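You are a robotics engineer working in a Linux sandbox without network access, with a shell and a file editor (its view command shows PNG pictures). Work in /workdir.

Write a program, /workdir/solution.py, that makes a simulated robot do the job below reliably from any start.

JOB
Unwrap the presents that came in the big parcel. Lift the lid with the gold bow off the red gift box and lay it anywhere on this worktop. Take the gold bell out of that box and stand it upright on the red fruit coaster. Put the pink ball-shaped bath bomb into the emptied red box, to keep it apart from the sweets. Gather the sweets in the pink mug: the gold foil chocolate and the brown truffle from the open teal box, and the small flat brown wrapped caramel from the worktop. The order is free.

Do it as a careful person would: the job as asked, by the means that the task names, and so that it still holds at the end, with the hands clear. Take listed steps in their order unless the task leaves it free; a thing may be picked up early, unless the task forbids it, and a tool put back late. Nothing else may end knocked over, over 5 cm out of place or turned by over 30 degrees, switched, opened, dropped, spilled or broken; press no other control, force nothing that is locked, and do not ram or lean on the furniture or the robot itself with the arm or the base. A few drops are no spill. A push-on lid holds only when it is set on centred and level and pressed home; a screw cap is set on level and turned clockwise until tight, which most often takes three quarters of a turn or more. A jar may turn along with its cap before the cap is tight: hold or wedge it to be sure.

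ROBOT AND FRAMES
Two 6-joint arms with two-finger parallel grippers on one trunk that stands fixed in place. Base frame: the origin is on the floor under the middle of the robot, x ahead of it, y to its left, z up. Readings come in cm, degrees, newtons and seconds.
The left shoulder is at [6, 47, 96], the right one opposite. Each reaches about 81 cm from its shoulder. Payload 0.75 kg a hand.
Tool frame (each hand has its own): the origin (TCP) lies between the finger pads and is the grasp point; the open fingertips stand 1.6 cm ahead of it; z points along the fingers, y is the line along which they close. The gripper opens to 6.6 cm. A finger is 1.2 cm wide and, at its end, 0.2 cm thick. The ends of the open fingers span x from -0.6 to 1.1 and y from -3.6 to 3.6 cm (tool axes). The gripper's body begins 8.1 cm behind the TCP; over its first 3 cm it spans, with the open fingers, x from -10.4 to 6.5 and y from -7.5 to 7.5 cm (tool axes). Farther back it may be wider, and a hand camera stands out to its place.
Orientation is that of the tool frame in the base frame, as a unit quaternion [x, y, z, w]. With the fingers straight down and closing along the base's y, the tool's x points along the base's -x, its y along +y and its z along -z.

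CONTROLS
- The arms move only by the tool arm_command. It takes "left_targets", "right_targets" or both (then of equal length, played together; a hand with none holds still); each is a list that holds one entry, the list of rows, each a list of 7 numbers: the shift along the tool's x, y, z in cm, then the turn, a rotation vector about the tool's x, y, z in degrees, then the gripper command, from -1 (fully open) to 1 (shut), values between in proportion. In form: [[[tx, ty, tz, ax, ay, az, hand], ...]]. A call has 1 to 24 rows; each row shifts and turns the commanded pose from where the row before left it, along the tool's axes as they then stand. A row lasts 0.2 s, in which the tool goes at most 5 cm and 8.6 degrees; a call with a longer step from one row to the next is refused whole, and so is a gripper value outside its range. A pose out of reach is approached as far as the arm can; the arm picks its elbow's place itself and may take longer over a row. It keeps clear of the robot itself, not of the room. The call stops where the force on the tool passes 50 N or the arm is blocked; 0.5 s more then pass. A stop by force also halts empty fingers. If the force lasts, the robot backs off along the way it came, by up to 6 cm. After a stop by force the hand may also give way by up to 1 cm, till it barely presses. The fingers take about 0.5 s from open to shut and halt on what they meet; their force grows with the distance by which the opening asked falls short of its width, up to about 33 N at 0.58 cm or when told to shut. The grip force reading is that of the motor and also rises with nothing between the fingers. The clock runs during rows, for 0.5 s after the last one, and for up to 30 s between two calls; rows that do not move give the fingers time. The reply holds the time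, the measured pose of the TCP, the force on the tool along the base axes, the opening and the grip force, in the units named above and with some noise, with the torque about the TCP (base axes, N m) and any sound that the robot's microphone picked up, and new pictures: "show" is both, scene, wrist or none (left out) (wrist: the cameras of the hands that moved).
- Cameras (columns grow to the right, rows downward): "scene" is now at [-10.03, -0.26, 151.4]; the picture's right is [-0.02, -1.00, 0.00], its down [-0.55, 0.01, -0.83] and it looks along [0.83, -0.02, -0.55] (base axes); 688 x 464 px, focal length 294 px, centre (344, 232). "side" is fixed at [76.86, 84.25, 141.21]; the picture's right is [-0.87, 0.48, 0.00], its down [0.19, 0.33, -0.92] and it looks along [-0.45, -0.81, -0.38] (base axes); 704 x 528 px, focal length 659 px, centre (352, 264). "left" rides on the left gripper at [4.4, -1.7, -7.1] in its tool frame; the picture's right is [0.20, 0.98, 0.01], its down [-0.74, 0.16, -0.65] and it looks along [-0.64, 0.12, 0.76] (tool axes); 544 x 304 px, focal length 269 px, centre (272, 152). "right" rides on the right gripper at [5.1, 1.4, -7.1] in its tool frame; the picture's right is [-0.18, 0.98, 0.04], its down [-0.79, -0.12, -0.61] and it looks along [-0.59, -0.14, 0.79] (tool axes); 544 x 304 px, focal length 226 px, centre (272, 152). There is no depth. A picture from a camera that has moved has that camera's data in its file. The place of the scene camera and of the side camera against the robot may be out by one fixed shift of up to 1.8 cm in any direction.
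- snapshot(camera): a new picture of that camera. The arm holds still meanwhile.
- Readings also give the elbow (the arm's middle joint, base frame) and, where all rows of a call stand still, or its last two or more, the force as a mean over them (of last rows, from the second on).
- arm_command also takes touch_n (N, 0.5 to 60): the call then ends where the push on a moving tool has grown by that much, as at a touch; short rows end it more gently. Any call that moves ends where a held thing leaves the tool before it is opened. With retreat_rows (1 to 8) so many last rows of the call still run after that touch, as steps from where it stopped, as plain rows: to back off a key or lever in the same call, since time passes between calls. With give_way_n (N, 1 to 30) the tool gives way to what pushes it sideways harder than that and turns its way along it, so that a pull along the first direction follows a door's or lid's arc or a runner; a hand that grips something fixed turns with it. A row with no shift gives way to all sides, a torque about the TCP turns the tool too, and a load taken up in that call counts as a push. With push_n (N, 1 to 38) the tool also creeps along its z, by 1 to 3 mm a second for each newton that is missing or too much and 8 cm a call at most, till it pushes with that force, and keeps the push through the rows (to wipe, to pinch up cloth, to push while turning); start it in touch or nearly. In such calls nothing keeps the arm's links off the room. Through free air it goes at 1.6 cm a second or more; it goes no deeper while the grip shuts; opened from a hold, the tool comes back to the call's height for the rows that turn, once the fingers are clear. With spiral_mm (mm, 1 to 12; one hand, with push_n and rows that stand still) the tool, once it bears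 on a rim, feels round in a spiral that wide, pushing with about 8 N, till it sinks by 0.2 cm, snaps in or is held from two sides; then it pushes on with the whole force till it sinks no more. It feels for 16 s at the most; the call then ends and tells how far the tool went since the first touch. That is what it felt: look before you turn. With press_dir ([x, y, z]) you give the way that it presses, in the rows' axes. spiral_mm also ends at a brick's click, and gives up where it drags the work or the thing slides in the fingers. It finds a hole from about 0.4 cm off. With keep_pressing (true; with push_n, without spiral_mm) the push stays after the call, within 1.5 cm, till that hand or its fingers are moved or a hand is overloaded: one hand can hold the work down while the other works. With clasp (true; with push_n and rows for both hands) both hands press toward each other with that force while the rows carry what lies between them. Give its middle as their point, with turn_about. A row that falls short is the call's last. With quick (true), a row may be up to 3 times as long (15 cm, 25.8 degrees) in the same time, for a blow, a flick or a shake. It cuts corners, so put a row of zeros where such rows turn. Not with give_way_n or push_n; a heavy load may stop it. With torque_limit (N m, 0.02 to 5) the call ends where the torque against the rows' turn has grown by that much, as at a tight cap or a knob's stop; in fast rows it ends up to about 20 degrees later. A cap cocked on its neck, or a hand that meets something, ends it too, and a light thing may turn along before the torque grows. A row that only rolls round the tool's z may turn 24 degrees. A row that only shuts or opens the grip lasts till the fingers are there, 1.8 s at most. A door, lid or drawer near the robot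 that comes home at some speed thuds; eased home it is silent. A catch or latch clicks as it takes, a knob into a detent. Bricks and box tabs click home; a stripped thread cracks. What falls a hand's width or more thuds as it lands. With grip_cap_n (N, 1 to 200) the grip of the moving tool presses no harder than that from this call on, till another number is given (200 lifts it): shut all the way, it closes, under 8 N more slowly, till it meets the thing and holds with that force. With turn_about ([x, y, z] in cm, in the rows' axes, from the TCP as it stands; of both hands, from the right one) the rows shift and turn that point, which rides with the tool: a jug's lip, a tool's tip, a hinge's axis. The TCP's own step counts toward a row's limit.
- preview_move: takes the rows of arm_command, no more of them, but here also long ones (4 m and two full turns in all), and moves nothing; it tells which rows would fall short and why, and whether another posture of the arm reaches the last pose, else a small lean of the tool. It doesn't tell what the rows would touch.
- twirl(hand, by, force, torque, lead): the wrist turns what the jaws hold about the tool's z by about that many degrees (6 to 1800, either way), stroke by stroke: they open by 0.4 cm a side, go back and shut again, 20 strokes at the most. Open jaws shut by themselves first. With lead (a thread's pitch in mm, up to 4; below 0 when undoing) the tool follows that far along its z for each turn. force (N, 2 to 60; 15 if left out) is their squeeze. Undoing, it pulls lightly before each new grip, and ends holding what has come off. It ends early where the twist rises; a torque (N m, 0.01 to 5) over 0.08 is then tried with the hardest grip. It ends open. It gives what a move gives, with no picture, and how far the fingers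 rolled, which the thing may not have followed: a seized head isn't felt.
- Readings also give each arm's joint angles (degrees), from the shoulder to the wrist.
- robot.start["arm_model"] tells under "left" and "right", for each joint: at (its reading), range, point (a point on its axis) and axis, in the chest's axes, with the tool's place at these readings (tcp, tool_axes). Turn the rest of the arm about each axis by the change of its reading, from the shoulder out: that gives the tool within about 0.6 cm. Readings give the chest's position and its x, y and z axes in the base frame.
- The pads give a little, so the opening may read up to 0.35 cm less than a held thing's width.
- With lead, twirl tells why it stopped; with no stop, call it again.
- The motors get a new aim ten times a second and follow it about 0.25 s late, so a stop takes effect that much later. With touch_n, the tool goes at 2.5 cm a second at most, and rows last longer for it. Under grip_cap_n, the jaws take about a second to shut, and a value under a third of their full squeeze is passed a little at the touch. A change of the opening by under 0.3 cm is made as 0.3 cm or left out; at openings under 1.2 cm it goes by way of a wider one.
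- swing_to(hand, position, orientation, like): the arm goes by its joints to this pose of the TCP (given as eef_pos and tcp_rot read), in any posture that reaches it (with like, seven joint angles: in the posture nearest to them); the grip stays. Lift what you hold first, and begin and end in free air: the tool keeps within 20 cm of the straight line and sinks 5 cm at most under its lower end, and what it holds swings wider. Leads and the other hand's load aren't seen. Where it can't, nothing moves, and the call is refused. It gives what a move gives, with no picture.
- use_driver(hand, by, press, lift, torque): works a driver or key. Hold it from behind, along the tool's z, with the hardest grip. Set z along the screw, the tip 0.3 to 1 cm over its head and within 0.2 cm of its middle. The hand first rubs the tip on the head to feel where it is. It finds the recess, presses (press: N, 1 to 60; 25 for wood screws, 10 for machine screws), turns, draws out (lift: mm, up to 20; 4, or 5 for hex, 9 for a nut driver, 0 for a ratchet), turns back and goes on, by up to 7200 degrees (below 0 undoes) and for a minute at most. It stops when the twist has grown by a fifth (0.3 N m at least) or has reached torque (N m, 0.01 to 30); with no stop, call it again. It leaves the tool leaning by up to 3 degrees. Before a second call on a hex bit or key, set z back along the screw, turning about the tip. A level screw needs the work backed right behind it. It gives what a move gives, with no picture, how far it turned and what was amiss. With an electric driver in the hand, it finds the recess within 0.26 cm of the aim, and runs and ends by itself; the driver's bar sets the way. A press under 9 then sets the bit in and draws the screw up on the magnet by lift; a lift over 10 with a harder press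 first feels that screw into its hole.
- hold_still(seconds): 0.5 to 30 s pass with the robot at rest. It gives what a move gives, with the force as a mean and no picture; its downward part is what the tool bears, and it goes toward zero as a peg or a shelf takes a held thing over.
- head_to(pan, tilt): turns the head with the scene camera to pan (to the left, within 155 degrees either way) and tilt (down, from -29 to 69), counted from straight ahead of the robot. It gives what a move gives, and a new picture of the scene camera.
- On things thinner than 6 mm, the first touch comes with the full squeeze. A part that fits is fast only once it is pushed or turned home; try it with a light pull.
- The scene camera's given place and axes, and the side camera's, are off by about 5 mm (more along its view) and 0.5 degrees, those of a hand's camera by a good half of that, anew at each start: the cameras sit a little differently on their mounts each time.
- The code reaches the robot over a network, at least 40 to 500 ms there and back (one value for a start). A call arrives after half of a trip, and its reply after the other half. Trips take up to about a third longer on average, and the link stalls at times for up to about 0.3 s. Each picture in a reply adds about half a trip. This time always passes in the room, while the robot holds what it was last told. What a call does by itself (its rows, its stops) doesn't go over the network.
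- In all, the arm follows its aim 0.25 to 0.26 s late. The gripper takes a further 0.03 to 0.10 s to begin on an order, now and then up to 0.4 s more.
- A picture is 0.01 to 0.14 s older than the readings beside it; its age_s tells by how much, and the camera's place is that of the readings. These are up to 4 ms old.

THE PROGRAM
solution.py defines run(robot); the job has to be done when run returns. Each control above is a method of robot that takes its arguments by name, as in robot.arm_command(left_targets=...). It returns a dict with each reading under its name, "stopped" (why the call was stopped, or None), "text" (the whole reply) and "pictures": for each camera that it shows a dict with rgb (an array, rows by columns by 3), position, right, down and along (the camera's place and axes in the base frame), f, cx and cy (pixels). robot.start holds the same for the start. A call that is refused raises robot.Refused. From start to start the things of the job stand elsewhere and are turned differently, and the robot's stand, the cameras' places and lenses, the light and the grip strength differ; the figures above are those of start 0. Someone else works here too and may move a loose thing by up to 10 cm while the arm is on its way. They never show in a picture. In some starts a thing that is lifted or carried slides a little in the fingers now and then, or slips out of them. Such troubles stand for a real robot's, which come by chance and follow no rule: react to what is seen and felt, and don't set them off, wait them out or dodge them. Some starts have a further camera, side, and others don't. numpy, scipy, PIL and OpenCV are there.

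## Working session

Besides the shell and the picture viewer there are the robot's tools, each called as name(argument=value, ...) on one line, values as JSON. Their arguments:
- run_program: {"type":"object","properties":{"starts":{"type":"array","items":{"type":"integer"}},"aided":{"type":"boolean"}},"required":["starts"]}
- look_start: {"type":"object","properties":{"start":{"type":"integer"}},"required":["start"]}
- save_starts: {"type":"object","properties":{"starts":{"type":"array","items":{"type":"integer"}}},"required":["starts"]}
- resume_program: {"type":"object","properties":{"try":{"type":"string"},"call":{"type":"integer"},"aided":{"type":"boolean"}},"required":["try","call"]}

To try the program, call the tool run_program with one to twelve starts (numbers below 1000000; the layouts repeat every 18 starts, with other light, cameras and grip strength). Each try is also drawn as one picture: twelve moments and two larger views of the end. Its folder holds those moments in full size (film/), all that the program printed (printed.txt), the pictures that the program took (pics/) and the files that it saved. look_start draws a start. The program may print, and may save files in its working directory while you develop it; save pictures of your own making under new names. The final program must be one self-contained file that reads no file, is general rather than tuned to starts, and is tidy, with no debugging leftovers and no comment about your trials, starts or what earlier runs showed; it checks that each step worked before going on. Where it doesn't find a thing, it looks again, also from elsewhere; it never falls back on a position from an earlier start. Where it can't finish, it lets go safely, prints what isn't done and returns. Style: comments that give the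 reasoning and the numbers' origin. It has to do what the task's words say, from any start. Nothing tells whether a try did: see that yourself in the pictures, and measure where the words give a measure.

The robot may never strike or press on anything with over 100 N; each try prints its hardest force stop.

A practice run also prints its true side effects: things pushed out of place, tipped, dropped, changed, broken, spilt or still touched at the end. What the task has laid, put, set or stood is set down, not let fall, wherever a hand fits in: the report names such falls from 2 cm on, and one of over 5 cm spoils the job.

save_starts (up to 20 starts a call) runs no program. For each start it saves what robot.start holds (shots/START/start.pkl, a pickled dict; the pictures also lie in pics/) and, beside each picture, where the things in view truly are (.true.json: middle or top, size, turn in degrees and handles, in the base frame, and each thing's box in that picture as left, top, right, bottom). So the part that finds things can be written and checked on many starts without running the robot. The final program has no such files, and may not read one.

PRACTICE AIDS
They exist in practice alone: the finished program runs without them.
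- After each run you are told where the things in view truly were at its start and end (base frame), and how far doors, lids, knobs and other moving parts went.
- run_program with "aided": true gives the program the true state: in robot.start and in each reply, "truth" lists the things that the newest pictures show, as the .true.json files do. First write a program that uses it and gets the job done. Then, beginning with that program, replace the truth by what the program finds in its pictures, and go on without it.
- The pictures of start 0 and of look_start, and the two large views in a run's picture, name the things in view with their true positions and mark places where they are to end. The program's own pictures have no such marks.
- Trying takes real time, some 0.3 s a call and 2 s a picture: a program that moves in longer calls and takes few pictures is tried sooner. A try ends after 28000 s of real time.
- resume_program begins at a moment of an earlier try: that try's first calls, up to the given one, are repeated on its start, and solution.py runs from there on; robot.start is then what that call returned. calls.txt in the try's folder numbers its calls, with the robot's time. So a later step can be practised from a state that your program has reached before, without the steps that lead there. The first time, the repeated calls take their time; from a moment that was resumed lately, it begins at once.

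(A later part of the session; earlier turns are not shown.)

```bash
cd /workdir && cat src/d_world.py
```

```text
# ----------------------------------------------------------------------------------------- world

# The part of the room that the arms can reach, as a grid of 1 cm.
CELLS = np.stack(np.meshgrid(np.arange(10.0, 90.0), np.arange(-100.0, 100.0), indexing="ij"), -1)
REACHABLE = np.any([length(CELLS - shoulder[:2]) < 81 for shoulder in SHOULDER.values()], 0)
TALLEST = 25  # kitchen clutter is no taller than a litre carton


def cell_values(table, places):
    """A table over CELLS, read at these places."""
    return sample(table, (places[..., :2] - CELLS[0, 0])[..., ::-1])


class Clutter:
    """All that is not part of the job: space is taken unless views see bare worktop through it."""

    def __init__(self):
        self.voxels = block(CELLS[:, 0, 0], CELLS[0, :, 1], np.arange(TALLEST)).reshape(*CELLS.shape[:2], -1, 3)
        self.votes = np.zeros(self.voxels.shape[:3] + (2,), np.float32)
        self.free = np.zeros(CELLS.shape[:2], bool)
        self.set_heights(np.full(CELLS.shape[:2], TALLEST) * (CELLS[..., 0] > 25))

    def vote(self, view, known, worktop):
        bare = view.mask("bare")
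        self.votes += sample(np.dstack([known & bare, known & ~bare]), view.project(self.voxels + worktop * UP))

    def rebuild(self, explained):
        """Turn the votes into heights, leaving out the cells that the job's own things explain."""
        bare, taken = np.moveaxis(self.votes, 3, 0)
        ground = ndimage.median_filter(bare[..., 0] > 0.4 * taken[..., 0], 3)
        on_worktop = CELLS[..., 0] > self.front_edge(ground)
        self.free = ground & on_worktop
        heights = np.cumprod(bare <= 0.4 * taken, 2).sum(2) * (taken[..., 0] > 0.5) * on_worktop * ~explained
        self.set_heights(ndimage.grey_opening(heights, 3))

    @staticmethod
    def front_edge(ground):
        """For each y, the x of the line with most bare cells behind it and fewest before it."""
        xs, slopes = grid(np.arange(15, 36, 0.5), np.linspace(-0.2, 0.2, 41))
        ys = CELLS[0, :, 1]
        lines = np.stack(np.broadcast_arrays(xs[:, None] + slopes[:, None] * ys, ys), -1)
        step = sum(np.sign(d) * cell_values(ground, lines + [d, 0]).sum(1) for d in (-2, -1, 1, 2))
        return lines[step.argmax(), :, 0]

    def set_heights(self, heights):
        self.heights = heights
        solid = np.arange(TALLEST + 8) < heights[..., None]
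        self.field = ndimage.distance_transform_edt(~solid) - ndimage.distance_transform_edt(solid) - 0.5

    def distance(self, points, worktop):
        index = np.rint(points - [*CELLS[0, 0], worktop]).astype(int)
        return self.field[tuple(np.moveaxis(np.clip(index, 0, np.array(self.field.shape) - 1), -1, 0))]


class World:
    """What is known about the worktop, and the looking that keeps it true."""

    def __init__(self, robot):
        self.robot, self.belief = robot, Belief()
        # Spreads: joint offsets and sag that give the stated 2 to 6 degrees; the stated mounts.
        for side in SHOULDER:
            self.belief.set(side, np.zeros(16), [1.2, 1.2, 1.2, 3, 2.5, 3, 0.7, 0.7, 1, 1] + [0.35] * 6)
        self.belief.set("scene", np.zeros(6), [1.0] * 3 + [0.5] * 3)
        self.belief.set("wobble", np.zeros(6), np.ones(6))
        # A kitchen worktop is some 90 cm high; the pictures tell the rest.
        self.belief.set("worktop", [91.0], [2.0])
        self.arms = {side: Arm(robot, side, self.belief) for side in SHOULDER}
        self.standing = set()  # the things whose places are known
        self.seen = set()  # those measured in the latest view
        self.casts, self.clutter = {}, Clutter()

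    @property
    def worktop(self):
        return self.belief["worktop"][0]

    def at(self, name, point=(0, 0, 0)):
        return placed(np.asarray(point, float), self.belief[name], self.worktop)

    def middle(self, name):
        return self.at(name, KINDS[name].middle)

    def parts(self, name):
        return [self.at(name, part) for part in KINDS[name].parts + KINDS[name].extras]

    def put(self, name, state, spread):
        """Note that a thing now stands about there, to within spread cm."""
        kind = KINDS[name]
        self.belief.set(name, state, [spread, spread, 0.05, 20 if kind.period else 0.01] + [kind.size_spread] * 2)
        self.standing.add(name)

    def nudge(self, vessel):
        """Note that the fingers may have brushed this vessel."""
        if vessel:
            self.belief.loosen(vessel, [0.4, 0.4, 0, 3 if KINDS[vessel].period else 0, 0, 0])

    def picture(self, camera):
        return View(camera, self.robot.snapshot(camera=camera)["pictures"][camera], self.belief, self.arms)

    def learn_cast(self, views):
        """The worktop's colour in one camera: most of the darker pixels at its level show it."""
        logs = []
        for view in views:
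            uv = view.project(np.c_[CELLS[18:60, 40:160].reshape(-1, 2), np.full(42 * 120, self.worktop)])
            logs.append(np.log(sample(view.smooth, uv)[sample(~view.robot_cover(), uv) > 0.99] + 3))
        logs = np.vstack(logs)
        logs = logs[np.hypot(logs[:, 0] - logs[:, 1], logs[:, 2] - logs[:, 1]) < 0.75]
        light = logs.mean(1)
        logs = logs[light < np.percentile(light, 20) + 0.7]
        self.casts[views[0].camera] = np.median(logs - logs.mean(1, keepdims=True), 0) + np.median(logs.mean(1))

    def learn_mount(self, views):
        """Where a hand's camera sits, from the fingertips, which stay sharp in a mean of its views."""
        view, side = views[0], views[0].camera
        image = blurred(np.mean([v.rgb.max(2) for v in views], 0), 1)
        tips = [finger_slice(0, view.postures[side][1], sign) for sign in (-1, 1)]
        h = self.belief.pick(side)[-6:]
        info, u = np.linalg.inv(h @ self.belief.cov @ h.T), np.zeros(6)

        def project(points, change):
            return view.project(points, view.mount(self.belief[side][-6:] + change))

        for reach in (25, 18, 10, 6, 3):
            points, uv, normals = outline_points(tips, lambda p: project(p, u))
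            near_tip = points[:, 2] > -0.6
            points, uv, normals = points[near_tip], uv[near_tip], normals[near_tip]
            t = np.arange(-reach - 1, reach + 1.1, 0.25)
            shades = np.log(sample(image, uv[:, None] + t[:, None] * normals[:, None]) + 10)
            edges = uv + t[4:-4][(shades[:, 8:] - shades[:, :-8]).argmax(1), None] * normals
            u, cov = robust_fit(lambda c: np.sum((project(points, c) - edges) * normals, 1), u, info,
                                2.5, reach / 4)
        self.belief.condition(h, u, cov)

    def enter(self, view):
        """Make a view ready for fitting. Play in the joints gives each one a small error of its own."""
        self.belief.set("wobble", np.zeros(6), [0.02] * 6 if view.camera == "scene" else [0.1] * 3 + [0.25] * 3)
        view.refresh()
        view.balance(self.casts[view.camera])
        view.clear = ~view.robot_cover()
        turns = view.pose_jacobian()[3:]
        view.spread = np.sqrt(np.diag(turns @ self.belief.cov @ turns.T).max())
        return view

    def vessel_of(self, name):
        """The vessel within whose walls the thing lies, or None."""
        for vessel in self.standing if name in self.standing else ():
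            kind = KINDS[vessel]
            offset = (self.at(name) - self.at(vessel)) @ turn(UP, self.belief[vessel][3])
            if kind.wall and KINDS[name].small and np.abs(offset[:2]).max() < kind.high[0]:
                return vessel
        return None

    def kind(self, name):
        return BOXED_KINDS[name] if name in BOXED_KINDS and self.vessel_of(name) else KINDS[name]

    def evidence(self, view, name):
        """The pixels of a thing's colour, and those that can tell at all: not taken by something else."""
        known, vessel, colour = view.clear, self.vessel_of(name), self.kind(name).colour
        # What stands behind a thing matters only if it can show and be taken for its colour.
        unmistakable = name in self.standing and (vessel or colour in ("teal", "pink", "pale"))
        for other in self.standing - {name}:
            parts = self.parts(other)
            if other == vessel:
                rim = parts[0][parts[0][:, 2] > parts[0][:, 2].max() - 0.01]
                known = known & view.cover([rim + 0.08 * (rim.mean(0) - rim)])
            elif self.vessel_of(other) == name or (name, other) == ("bell", "coaster"):
                continue
            elif (not unmistakable or vessel and self.vessel_of(other) == vessel
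                  or length((self.at(other) - view.position)[:2]) < length((self.at(name) - view.position)[:2])):
                known = known & ~grown(view.cover(parts), 3)
        return view.mask(colour), known

    def climb(self, view, name, state, evidence, step):
        """Shift and turn the thing, in ever smaller steps, to where it best covers its colour."""
        kind = self.kind(name)
        best = Sighting(view, kind, state, self.worktop, evidence)
        moves = np.eye(6)[[0, 1, 3] if kind.period else [0, 1]] * [1, 1, 1, 9, 1, 1]
        while step > 0.1 and best.seen > 0.1:
            tries = [Sighting(view, kind, best.state + sign * step * move, self.worktop, evidence)
                     for move in moves for sign in (-1, 1)]
            better = max(tries, key=lambda s: s.score)
            if better.score > best.score + 1e-3:
                best = better
            else:
                step /= 2
        return best

    def search(self, view, name, state, within):
        """Sightings within that distance of the state's place, the best first."""
        kind, evidence = self.kind(name), self.evidence(view, name)
        corners = square(2 * np.sqrt(kind.high[0] * kind.high[1]), kind.low[2], kind.high[2])
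        places = np.dstack([CELLS, np.full(CELLS.shape[:2], self.worktop + state[2])])[:, :, None] + corners
        uv = view.project(places)
        centre, half = (uv.max(2) + uv.min(2)) / 2, (uv.max(2) - uv.min(2)) / 2 + 1
        sums = cv2.integral((evidence[0] & evidence[1]).astype(np.uint8))

        def count(scale):
            (x0, y0), (x1, y1) = (np.moveaxis(np.clip(centre + s * half, 0, view.shape[::-1]).astype(int), 2, 0)
                                  for s in (-scale, scale))
            return (sums[y1, x1] - sums[y0, x1] - sums[y1, x0] + sums[y0, x0]) / (4 * half.prod(2))

        # A first guess from boxes: full of the colour inside, free of it around.
        guess = count(0.6) / 0.36 - (count(1.3) - count(0.95))
        guess[(view.depth(places).min(2) < 3) | (length(CELLS - state[:2]) > within) | ~REACHABLE] = 0
        peaks = np.argwhere((guess == ndimage.maximum_filter(guess, 3 if kind.high[0] < 2 else 5)) & (guess > 0.2))
        found = []
        for ij in sorted(map(tuple, peaks), key=lambda ij: -guess[ij])[:10 if kind.ragged else 5]:
            turned = [Sighting(view, kind, np.r_[CELLS[ij], state[2], state[3] + yaw, state[4:]], self.worktop,
                               evidence) for yaw in np.arange(-kind.period / 2, kind.period / 2 + 1, 22.5)]
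            found.append(self.climb(view, name, max(turned, key=lambda s: s.score).state, evidence,
                                    max(kind.high[0] / 3, 0.5)))
        return sorted(found, key=lambda s: -s.score)

    def measure(self, view, name, state, evidence):
        """Fit the thing's outline to the view, together with the camera's pose.

        Gives how surprising the result is (a chi square, infinite if it does not fit) and the update.
        """
        kind, belief, worktop = self.kind(name), self.belief, self.worktop
        believed, (mask, known) = belief[name], evidence
        h = np.vstack([view.pose_jacobian(), belief.pick(name)])
        h[8] += belief.pick("worktop")[0]
        # The last unknown is by how many pixels blur lets the outline look too large.
        info = np.diag(np.r_[np.zeros(12), 1 / (3.0 if kind.ragged else 0.4) ** 2])
        info[:12, :12] = np.linalg.inv(h @ belief.cov @ h.T)
        u = np.r_[np.zeros(6), state - believed, 0]
        pixels_per_cm = view.f / view.depth(placed(kind.middle, state, worktop))

        def project(points, u):
            pose = view.position + u[:3], rotation(u[3:6]) @ view.axes
            return view.project(placed(points, believed + u[6:12], worktop), pose)

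        def outline(u, coloured):
            """The outline where it can be seen. Around an opening, the colour ends at the near rim, not the far."""
            points, _, normals = outline_points(kind.parts, lambda p: project(p, u))
            if coloured and kind.hollow is not None:
                points[points[:, 2] > kind.high[2] - 0.01, :2] *= -1
            uv = project(points, u)
            shown = (sample(known, uv + 3 * normals) > 0.99) & (sample(known, uv) > 0.99)
            return points[shown], uv[shown], normals[shown], len(uv)

        for reach in (3 + 0.5 * pixels_per_cm, 2 + 0.2 * pixels_per_cm, 0, 0):
            points, uv, normals, count = outline(u, reach)
            if len(uv) < 16:
                return np.inf, None
            if reach or kind.ragged:
                offsets = view.mask_edges(mask, uv, normals, reach or 2 + 0.4 * pixels_per_cm)
            else:
                offsets = view.contrast_edges(uv, normals)
            edges = uv + np.nan_to_num(offsets)[:, None] * normals
            good = ~np.isnan(offsets) & (sample(known, edges + 3 * normals) > 0.99) & (sample(known, edges) > 0.99)
            if good.sum() < 16:
                return np.inf, None
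            points, edges, normals = points[good], edges[good], normals[good]
            # Errors run alike along an edge: a whole outline counts as 8 readings of 0.4 px and 0.5 mm.
            noise = np.hypot(0.4, (0.25 if kind.ragged else 0.05) * pixels_per_cm) * np.sqrt(count / 8)
            u, cov = robust_fit(lambda u: np.sum((project(points, u) - edges) * normals, 1) + u[12], u, info,
                                noise, max(3 if kind.ragged else 0.8, reach / 3))
        misses = np.abs(np.sum((project(points, u) - edges) * normals, 1) + u[12])
        fitting = np.median(misses) < 1 + (0.3 if kind.ragged else 0.06) * pixels_per_cm
        if fitting and not kind.small:
            # A speckled worktop has edges everywhere; a true outline also runs along the edge of the colour.
            _, uv, normals, _ = outline(u, True)
            fitting = len(uv) and np.isfinite(view.mask_edges(mask, uv, normals, 1.5 + 0.12 * pixels_per_cm)).mean() > 0.6
        return u @ info @ u if fitting else np.inf, (h, u[:12], cov[:12, :12])

    def track(self, view, name, within=0.0):
        """Update a thing from a view, searching up to that far if it has moved. True if it was measured."""
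        kind, evidence, belief = self.kind(name), self.evidence(view, name), self.belief
        sighting = self.climb(view, name, belief[name], evidence, max(kind.high[0] / 4, 0.4))
        if within and sighting.score < 0.5:
            best = max([sighting] + self.search(view, name, belief[name], within), key=lambda s: s.score)
            if best.score > 0.2:
                view.glimpses[name] = placed(kind.middle, best.state, self.worktop)
            if best.score > 0.45:
                sighting = best
        # A glimpse of a part may refine what is known, but not settle an unknown place or camera.
        known = belief.spread(name)[0] < 1.2 and view.spread < 0.7
        if sighting.fill < 0.6 or sighting.score < (0.2 if known else 0.45):
            return False
        before = belief.saved()
        for moved in (False, True) if sighting.score > 0.45 else (False,):
            if moved:
                self.put(name, sighting.state, 5.0)
            surprise, update = self.measure(view, name, sighting.state, evidence)
            if surprise < 20:
                belief.condition(*update)
                view.refresh()
                if Sighting(view, kind, belief[name], self.worktop, evidence).fill > sighting.fill - 0.25:
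                    return True
            belief.restore(before)
            view.refresh()
        return False

    def as_believed(self, view, name):
        return Sighting(view, self.kind(name), self.belief[name], self.worktop, self.evidence(view, name))

    def gone(self, view, name):
        """Whether the view shows the thing's place, and the thing is not there."""
        sighting = self.as_believed(view, name)
        return sighting.seen > 0.3 and sighting.fill < 0.35

    def calibrate(self, views):
        """Fit the cameras and the things to the first views.

        One bad fit early on would spoil all later ones, so the views are taken in several orders,
        and the outcome is kept that explains them best.
        """
        start, outcomes, random = self.belief.saved(), [], np.random.default_rng(0)
        names = [name for name in KINDS if name in self.standing]
        for _ in range(5):
            self.belief.restore(start)
            for view in map(self.enter, [views[0], *random.permutation(views[1:])]):
                for name in names:
                    self.track(view, name, 4)
            score = sum(max(self.as_believed(view, name).score, 0) for view in map(self.enter, views) for name in names)
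            outcomes.append((score, self.belief.saved()))
        self.belief.restore(max(outcomes, key=lambda outcome: outcome[0])[1])

    def update(self, view, sought=(), within=14.0):
        """Track all things in a view, vessels before their contents. Gives the names of those seen."""
        self.enter(view)
        self.seen = seen = set()
        for name in [name for name in KINDS if name in self.standing]:
            if max(self.kind(name).high[1], 1.2) * view.f < (6 if name in sought else 7.5) * view.depth(self.middle(name)):
                continue  # too few pixels across to be measured
            contents, before = [n for n in self.standing if self.vessel_of(n) == name], self.belief[name]
            if self.track(view, name, within * (name in sought)):
                seen.add(name)
            moved = self.belief[name] - before
            for inside in contents if length(moved[:2]) > 1.5 else ():
                self.put(inside, self.belief[inside] + moved * [1, 1, 0, 0, 0, 0], 2.0)
        things = view.cover([part for name in self.standing for part in self.parts(name)])
        self.clutter.vote(view, view.clear & ~grown(things, 4), self.worktop)
        return seen

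    def sweets_in_mug(self, view):
        """How many square cm inside the mug are redder, and how many yellower, than its white lining."""
        self.enter(view)
        mouth = view.cover([self.at("mug", lathe([(MUG_RADIUS - 0.8, MUG_HEIGHT)]))]) & view.clear
        if not mouth.any():
            return np.zeros(2)
        lining = mouth & (view.light >= np.median(view.light[mouth]))
        a, b = (blurred(tint, 1.5)[mouth] - np.median(tint[lining]) for tint in (view.redness, view.blueness))
        return np.array([np.sum(a > 0.11), np.sum(b < -0.35)]) * (view.depth(self.at("mug", 2 * UP)) / view.f) ** 2

    def candidates(self, views, name, near=(0, 0), within=np.inf):
        """States in which the thing may stand on the worktop; first the one on which most views agree."""
        self.standing.discard(name)
        start = np.r_[near[:2], 0, 0, 1, 1.0]
        found = [s for view in views for s in self.search(self.enter(view), name, start, within)[:2]]
        found = sorted((s for s in found if s.score > 0.35), key=lambda s: -s.score)
        places = [s for i, s in enumerate(found) if all(length(s.state[:2] - t.state[:2]) > 3 for t in found[:i])]
        votes = np.zeros(len(places))
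        for view in views:
            evidence = self.evidence(view, name)
            for i, place in enumerate(places):
                s = self.climb(view, name, place.state, evidence, 1.0)
                votes[i] += (max(s.score, 0) if length(s.state[:2] - place.state[:2]) < 5 else 0) - 0.3 * s.seen
        return [places[i].state for i in np.argsort(-votes) if votes[i] > 0.25]

    def orient(self, views, name):
        """Outlines do not tell how the lid's flat ribbon and the mug's handle lie; their colours do."""
        if name == "mug":
            points, colour, turns = block((6.9,), (0,), (4.5, 5.5, 6.5)), "pink", np.arange(0, 360, 10)
        elif name in ("gift", "lid"):
            points, colour, turns = block((0,), (-6, -5, -4, 4, 5, 6), KINDS[name].high[2:]), "gold", np.array([0, 90])
        else:
            return
        votes = np.zeros(len(turns))
        for view in views:
            known = view.clear & ~(view.cover(self.parts(name)[:1]) & (name == "mug"))
            uv = view.project(self.at(name, points @ turn(UP, -turns)))
            votes += sample(known * (view.mask(colour) - 0.4), uv).sum(1)
        self.belief.mean[self.belief.slots[name][3]] += turns[votes.argmax()]

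    def distance(self, name, points, hollow=False):
        """From the points to a thing, taken as solid down to the worktop, or to its walls alone."""
        kind, state = KINDS[name], self.belief[name]
        local, distances = (points - self.at(name)) @ turn(UP, state[3]), []
        for part in kind.parts + kind.extras:
            low, high = part.min(0) * state[[4, 4, 5]], part.max(0) * state[[4, 4, 5]]
            if kind.period or part is MUG_HANDLE:
                beside = np.maximum(*(np.maximum(low[i] - local[..., i], local[..., i] - high[i]) for i in (0, 1)))
            else:
                beside = np.hypot(local[..., 0], local[..., 1]) - high[0]
            if hollow and part is kind.parts[0]:
                # Thickened outward, so that an edge cannot cross the wall between two of its points.
                beside = np.maximum(-beside - kind.wall, beside - 0.7)
            above = local[..., 2] - high[2]
            distances.append(np.where((beside > 0) & (above > 0), np.hypot(beside, above), np.maximum(beside, above)))
        return np.min(distances, 0)

    def footprints(self, margin, ignore=None):
        cells = np.dstack([CELLS, np.full(CELLS.shape[:2], self.worktop)])
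        return np.any([self.distance(name, cells) < margin for name in self.standing - {ignore}], 0)

    def remap(self):
        self.clutter.rebuild(self.footprints(1.5))

    def free_radius(self, ignore=None):
        """For each cell, how far around it the worktop is known to be bare."""
        return ndimage.distance_transform_edt(self.clutter.free & ~self.footprints(1.0, ignore)) - 0.5

    def clearances(self, arm, q, gap, load=None, ignore=None, vessel=None):
        """For each posture, the room between the arm and each obstacle: clutter, worktop, things."""
        p, tool, elbow = forward(arm.side, q)
        spheres = hand_spheres(gap, arm.lens)
        if load:
            spheres = np.vstack([spheres, np.pad(load.points, ((0, 0), (0, 1)))])
        wrist = p - HAND * tool[..., 2]
        links = np.stack([wrist + t * (elbow - wrist) for t in np.linspace(0, 1, 6)], 1)
        points = np.concatenate([p[:, None] + spheres[:, :3] @ np.swapaxes(tool, 1, 2), links], 1)
        radii = np.r_[spheres[:, 3], np.full(6, 4.0)]
        rooms = [(self.clutter.distance(points, self.worktop) - radii).min(1),
                 (points[..., 2] - radii)[:, radii > 0].min(1) - self.worktop]
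        for name in self.standing - {ignore, load and load.name}:
            near = length(points - self.middle(name)) < length(KINDS[name].high) + 5 + radii
            distances = np.full(near.shape, 9.0)
            distances[near] = self.distance(name, points[near], name == vessel)
            rooms.append((distances - radii).min(1))
        return np.array(rooms)
```

```bash
cd /workdir && cat src/g_job.py
```

```text
# ------------------------------------------------------------------------------------------- job

class Errand:
    """Bringing one thing to its place."""

    def __init__(self, name, grips, force, widths, target=None, place=None, after=()):
        self.name, self.grips, self.target, self.place = name, grips, target, place
        self.force, self.widths = force, widths  # the squeeze, and the gaps that mean it is held
        self.after = set(after)  # what has to be done first


# Chocolate keeps a dent from 7 N on; the rest is hard. The caramel is the last into the mug, as it fills it.
ERRANDS = [Errand("truffle", sweet_grips, 4.0, (1.7, 3.3), "mug", into_mug),
           Errand("foil chocolate", sweet_grips, 4.0, (1.3, 2.7), "mug", into_mug),
           Errand("caramel", caramel_grips, 4.5, (1.2, 3.1), "mug", into_mug),
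           Errand("lid", lid_grips, 18.0, (1.0, 2.4)),
           Errand("bell", bell_grips, 18.0, (0.45, 1.6), "coaster", onto_coaster, after=["lid"]),
           Errand("bath bomb", bomb_grips, 12.0, (4.8, 6.7), "red box", into_red_box, after=["bell"])]
# Where the task says that things are packed.
PACKED = {"truffle": "teal box", "foil chocolate": "teal box", "bell": "red box"}


class Job:
    def __init__(self, robot):
        self.robot, self.world = robot, World(robot)
        self.arms = list(self.world.arms.values())
        self.missed_at = []  # places where a thing was not seen just before the hand got there
        self.sweets = np.zeros(2)  # what the last look into the mug showed
        self.done = set()

    @property
    def carrier(self):
        """The arm that holds something, or None."""
        return next((arm for arm in self.arms if arm.load), None)

    # Moving

    def travel(self, arm, goal):
        arm.follow(plan_route(self.world, arm, goal), pace=2.5 if arm.load else 3.5, rest=2)

    def park(self, but=None):
        for arm in self.arms:
            home = inverse(arm.side, SHOULDER[arm.side] + [25, 0, 25], attitude(0, 5))
            if arm is not but and np.abs(arm.joints - home).max() > 8:
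                self.travel(arm, home)

    def go(self, arm, p, axes):
        self.park(but=arm)
        self.travel(arm, arm.posture(p, axes))

    # Looking

    def look(self, point, distance, slant=0.0, away_from=()):
        arms = [self.carrier] if self.carrier else self.arms
        plans = [plan_look(self.world, arm, point, distance, slant, away_from) for arm in arms]
        plan = min(plans, key=lambda plan: plan.cost + 0.05 * length(point - SHOULDER[plan.arm.side]))
        if plan.cost > 2 * Plan.WORST:
            raise Failed("no hand can be brought to look there")
        self.go(plan.arm, *plan.pose)
        if not plan.arm.load and plan.arm.opening < FULL_GAP:
            plan.arm.open_to(FULL_GAP)
        return self.world.picture(plan.arm.side)

    def survey(self, shift):
        """Pictures of the whole worktop, from places shifted by so much."""
        world = self.world
        self.park()
        reply = self.robot.head_to(pan=float(shift[1]), tilt=42)
        views = [View("scene", reply["pictures"]["scene"], world.belief, world.arms)]
        # Between the fingers a hand's camera takes in a patch some 25 cm wide.
        for spot in ((40, -60), (40, -36), (44, -14), (63, 6), (41, 8), (38, 30), (59, 28), (54, 48), (36, 52)):
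            views.append(self.look(np.r_[np.add(spot, shift), world.worktop], 34))
        return views

    def take_stock(self):
        """The first survey: it sets the cameras right, and finds the things and the clutter between them."""
        world, views = self.world, self.survey((0, 0))
        for camera in {view.camera for view in views}:
            own = [view for view in views if view.camera == camera]
            world.learn_cast(own)
            if camera != "scene":
                world.learn_mount(own)
        for name in ("gift", "teal box", "mug", "bath bomb", "coaster", "caramel"):
            if name == "coaster":
                # The large things set the cameras right before the small ones are sought.
                world.calibrate(views)
            for state in world.candidates(views, name)[:1]:
                world.put(name, state, 10.0)
        for view in views:
            world.update(view, world.standing, within=4)
        for name in world.standing:
            world.orient(views, name)
        world.remap()
        with contextlib.suppress(Failed):
            # The fingers have to spare the truffle's neighbour. If it is missed here, its own errand seeks it again.
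            self.find("teal box")
            self.find("foil chocolate")

    def confirm(self, name, looks=4):
        """Measure a thing from close by where it is believed to be, if need be from several sides."""
        world, sights = self.world, []
        vessel, point = world.vessel_of(name), world.at(name, world.kind(name).middle)
        distance = near = 25 if KINDS[vessel or name].high[0] > 6 else 21
        for _ in range(looks):
            # Seen from straight above, the mug shows nothing pink and the bell's handle no length.
            view = self.look(point, distance, 30 if name in ("mug", "bell") else 0, sights)
            if name in world.update(view, [name, vessel]):
                world.remap()
                return True
            sights.append((point - view.position) / length(point - view.position))
            # From farther off, the gap between the fingers takes in all places that it may have been moved to.
            distance = near if name in view.glimpses else 26 if vessel else 38
            point = view.glimpses.get(name, world.middle(vessel or name))
        return False

    def whereabouts(self, name):
        """The states in which to look for a thing, the likeliest first, and how well each is known."""
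        world, met = self.world, name in self.world.belief.slots
        last = world.at(name) if met else np.zeros(3)
        vessels = [vessel for vessel in ("teal box", "red box") if vessel in world.standing and KINDS[name].small
                   and (length(world.at(vessel) - last) < 16 if met else vessel == PACKED.get(name))]
        for vessel in vessels:
            yield np.r_[world.at(vessel)[:2], BOX_FLOOR, 0, 1, 1], 3.0
        for shift in ((5, -9), (-4, 8)):
            views = self.survey(shift)
            # Only the ball can get far from where it last was.
            for state in world.candidates(views, name, last, 25 if met and name != "bath bomb" else np.inf)[:3]:
                world.put(name, state, 3.0)
                world.orient(views, name)
                yield world.belief[name], 3.0

    def find(self, name):
        """Measure a thing. If it is not where it was, look into the boxes near by, then all over."""
        world = self.world
        if name in world.standing and self.confirm(name):
            return
        last = world.belief[name] if name in world.belief.slots else None
        for state, spread in self.whereabouts(name):
            world.put(name, state, spread)
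            if self.confirm(name):
                return
        if last is not None:
            world.put(name, last, 10.0)
        world.standing.discard(name)
        raise Lost(f"the {name} was not found")

    # Handling

    def grip_state(self, source):
        """The state of the thing that a grip on source would hold."""
        return self.world.belief[source] + LID_SEAT * (source == "gift") * np.eye(6)[2]

    def destination(self, errand, arm, load, gap):
        """The plan for setting a load down: in its place, else on the worktop, on the way there."""
        world = self.world
        if errand.name == "lid":
            def liking(spots):
                # Near the box, but off the patch that both arms reach, where things are passed across.
                shared = np.exp(-(length(spots[:, :2] - [33, 0]) / 14) ** 2)
                return 0.12 * length(spots - world.at("gift")) + 5 * shared

            return onto_worktop(world, arm, load, gap, liking), True
        plan = errand.place(world, arm, load, gap)
        if plan.cost < Plan.WORST:
            return plan, True
        shoulder = min(SHOULDER.values(), key=lambda shoulder: length(world.at(errand.target) - shoulder))
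        return onto_worktop(world, arm, load, gap, lambda spots: 0.4 * np.maximum(length(spots - shoulder) - 48, 0)), False

    def choose_grip(self, errand, source):
        """The grip that is best for both picking up and setting down."""
        options = []
        for arm in self.arms:
            for grip in errand.grips(self.world, arm, source):
                if grip.cost < Plan.WORST:
                    load = Load(errand.name, self.grip_state(source), self.world.worktop, *grip.pose)
                    plan, final = self.destination(errand, arm, load, 0.9 * errand.widths[1])
                    if plan.cost < Plan.WORST:
                        options.append((grip.cost + plan.cost + 20 * (not final), grip))
        if not options:
            raise Failed(f"no hand can reach the {errand.name} and carry it on")
        return min(options, key=lambda option: option[0])[1]

    def watch(self, plan, name, leeway):
        """Look once more at what the hand is heading for, and give up the plan if that has been moved."""
        world, before, place = self.world, plan.pose[0], self.world.at(name)
        for loose in {name, plan.vessel} - {None}:
            world.belief.loosen(loose, [0.15, 0.15, 0, 0, 0, 0])
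        # A load hides most of what the hand's camera would show.
        view = world.picture("scene" if plan.arm.load else plan.arm.side)
        seen = name in world.update(view, [name, plan.vessel], within=0)
        world.nudge(plan.vessel)
        # If it was missed here before and yet found in place, the hand's shadow hides it.
        hidden = any(length(place - missed) < 0.6 for missed in self.missed_at)
        if length(plan.pose[0] - before) > leeway or not (seen or hidden) and world.gone(view, name):
            self.missed_at.append(place)
            raise Failed(f"the {name} is no longer where it was")

    def pick_up(self, errand):
        world = self.world
        source = "gift" if errand.name == "lid" and "lid" not in world.belief.slots else errand.name
        self.find(source)
        grip = self.choose_grip(errand, source)
        arm, (p, axes) = grip.arm, grip.pose
        # Drawn back along the camera's gaze, the hand keeps the thing in the middle of its picture.
        for back in (8, 10, 12, 14):
            start = p - back * axes @ arm.gaze
            if world.clearances(arm, arm.posture(start, axes)[None], FULL_GAP).min() > 1:
                break
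        self.go(arm, start, axes)
        arm.learn()
        self.watch(grip, source, 1.2)
        arm.open_to(grip.gap)
        arm.line(grip.pose[0] - 7.5 * axes[:, 2], axes)
        for short in (4.5, 2.0, 0.0):
            p, axes = grip.pose
            if not arm.approach(p, axes, -axes[:, 2], short):
                raise Failed(f"the fingers were held up short of the {errand.name}")
            if short:
                self.watch(grip, source, 0.5)
        arm.shut(errand.force)
        for ease in (0.2, 0.4, 0.6):
            if arm.gap > errand.widths[1]:
                # So light a squeeze cannot drag the fingertips over what they rest on.
                arm.line(p + ease * UP, axes)
                arm.shut(errand.force)
        if not errand.widths[0] < arm.gap < errand.widths[1]:
            arm.open_to(grip.gap)
            raise Failed(f"the fingers missed the {errand.name}")
        p, axes = arm.pose
        state = self.grip_state(source)
        # Closing has pushed the thing to the middle between the fingers.
        state[:2] -= ((world.middle(source) - p) @ axes[:, 1] * axes[:, 1])[:2]
        arm.load, held = Load(errand.name, state, world.worktop, p, axes), arm.gap
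        world.standing.discard(source)
        if source == "gift":
            world.put("red box", world.belief["gift"], 0.5)
        arm.line(p + UP * (KINDS[grip.vessel].high[2] + 1.5 if grip.vessel else 4), pace=1.0)
        if arm.gap < min(errand.widths[0], held - 0.3):
            raise Failed(f"the {errand.name} slipped out")

    def set_down(self, errand, plan, target=None):
        """Bring the load to where the plan says, and let go of it if the target is still there."""
        world, arm, (p, axes) = self.world, plan.arm, plan.pose
        if plan.cost > Plan.WORST:
            raise Failed(f"there is no place for the {errand.name} within reach")
        lowest = (p + arm.load.points @ axes.T)[:, 2].min() - world.worktop
        rise = KINDS[plan.vessel].high[2] + 2 - lowest if plan.vessel else 3
        self.go(arm, p + (rise + 1.5) * UP, axes)
        arm.learn()
        arm.line(p + rise * UP, axes)
        arm.learn()
        if target:
            self.watch(plan, target, 0.8)
        p, axes = plan.pose
        if plan.vessel == "mug":
            arm.approach(p, axes, UP)
        elif arm.approach(p, axes, UP, 1.1):
            arm.touch_down(p, axes, 2.0)
        held = arm.gap
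        if held < errand.widths[0]:
            raise Failed(f"the {errand.name} slipped out")
        if arm.pose[0][2] > p[2] + 2.5:
            raise Failed(f"the {errand.name} was held up above its place")
        if target == "mug":
            self.watch(plan, target, 1.5)
        self.let_go(arm, plan.gap)
        if held > FULL_GAP - 0.6:
            self.shed(arm, held)
        arm.line(np.r_[arm.pose[0][:2], p[2] + (rise if plan.vessel else 4)], pace=1.0)
        if target == "mug":
            # In the mug the fingers could hardly open; what still clings to them drops now.
            arm.open_to(FULL_GAP)

    def shed(self, arm, held):
        """Make sure that a ball as wide as the open fingers stays behind when they rise."""
        p, axes = arm.pose
        for aside in (-2.2, 2.2, -3.0):
            arm.line(np.r_[arm.pose[0][:2], p[2] + 3], axes, pace=1.0)
            arm.open_to(held - 0.7)
            if arm.gap < held - 0.35:
                return
            arm.line(p, axes, pace=1.0)
            arm.open_to(FULL_GAP)
            # Behind their tips the fingers stand wider apart: there the ball comes loose, and they leave sideways.
            arm.line(p - 1.8 * UP, axes, pace=0.7)
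            arm.line(p - 1.0 * UP + aside * axes[:, 0] * [1, 1, 0], axes, pace=0.7)

    def let_go(self, arm, gap):
        """Open the fingers and note where the thing should now be."""
        world, load, (p, axes) = self.world, arm.load, arm.pose
        arm.load = None
        x, y, _ = p + axes @ (load.foot if load.name == "bell" else load.middle)
        state = np.r_[x, y, 0, bearing(axes @ load.axes[:, 0]), load.state[4:]]
        world.put(load.name, state, 1.0)
        if world.vessel_of(load.name):
            state[2] = MUG_FLOOR if world.vessel_of(load.name) == "mug" else BOX_FLOOR
        elif "coaster" in world.standing and world.distance("coaster", world.at(load.name)) < 0:
            state[2] = COASTER_HEIGHT
        world.put(load.name, state, 1.0)
        arm.open_to(gap)

    def put_aside(self, errand):
        """Stand the load on the nearest bare spot."""
        arm = self.carrier
        here = arm.pose[0]
        self.set_down(errand, onto_worktop(self.world, arm, arm.load, arm.gap, lambda spots: 0.2 * length(spots - here)))

    def recover(self, errand):
        """After a failure: note a load that is lost, and lift the hands clear."""
        if self.carrier:
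            self.carrier.shut(errand.force)
            if self.carrier.gap < errand.widths[0]:
                self.let_go(self.carrier, 2.0)
        for arm in self.arms:
            if arm.pose[0][2] < self.world.worktop + 14:
                arm.line(np.r_[arm.pose[0][:2], self.world.worktop + 15], pace=1.0)

    def check(self, errand):
        """Look whether the thing has come to rest where it belongs."""
        world, name, target = self.world, errand.name, errand.target
        if target == "mug":
            world.standing.discard(name)
            self.find("mug")
            before, self.sweets = self.sweets, world.sweets_in_mug(self.look(world.middle("mug"), 21))
            # Of the smallest sweet some 3 square cm show.
            return (self.sweets - before).max() > 1
        self.find(name)
        if target and target not in world.seen:
            self.find(target)
        if target == "coaster":
            # So far off its middle, the bell's lip still rests on the coaster.
            return length((world.at(name) - world.at(target))[:2]) < 1.8
        return world.vessel_of(name) == target

    def attempt(self, errand):
        """Go on with an errand from wherever it stands. True once it is done."""
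        world, target, arm = self.world, errand.target, self.carrier
        seen = world.update(world.picture("scene"), world.standing)
        if arm is None:
            if target:
                self.find(target)
            self.pick_up(errand)
        # A hand can look past a slim load. If the target is not found so, the search needs free hands.
        elif target and not (arm.gap < 4 and self.confirm(target) or target in seen):
            self.put_aside(errand)
            return False
        arm = self.carrier
        plan, final = self.destination(errand, arm, arm.load, arm.gap)
        self.set_down(errand, plan, target if final else None)
        if final and not self.check(errand):
            raise Failed(f"the {errand.name} is not in its place")
        return final

    def carry_out(self, errand):
        """Try an errand until it works, and end with empty hands."""
        for _ in range(7):
            try:
                if self.attempt(errand):
                    self.done.add(errand.name)
                    return
            except Failed as failure:
                print(f"{errand.name}: {failure}")
                with contextlib.suppress(Failed):
                    self.recover(errand)
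                if isinstance(failure, Lost):
                    break
        with contextlib.suppress(Failed):
            if self.carrier:
                self.put_aside(errand)
        if self.carrier:
            # With no bare spot in reach, it is lowered onto whatever lies below.
            arm, (p, axes) = self.carrier, self.carrier.pose
            with contextlib.suppress(Failed):
                arm.touch_down(p, axes, p[2] - self.world.worktop)
            self.let_go(arm, arm.gap + 1)
            self.recover(errand)

    def work(self):
        self.take_stock()
        # What fails at first may work once the other things are out of the way.
        for errand in ERRANDS * 2:
            if errand.name not in self.done and errand.after <= self.done:
                self.carry_out(errand)
        self.park()


def run(robot):
    job = Job(robot)
    try:
        job.work()
    except Failed as failure:
        print("Stopped:", failure)
    for errand in ERRANDS:
        if errand.name not in job.done:
            print(f"Not done: bringing the {errand.name} to the {errand.target or 'worktop'}.")
```

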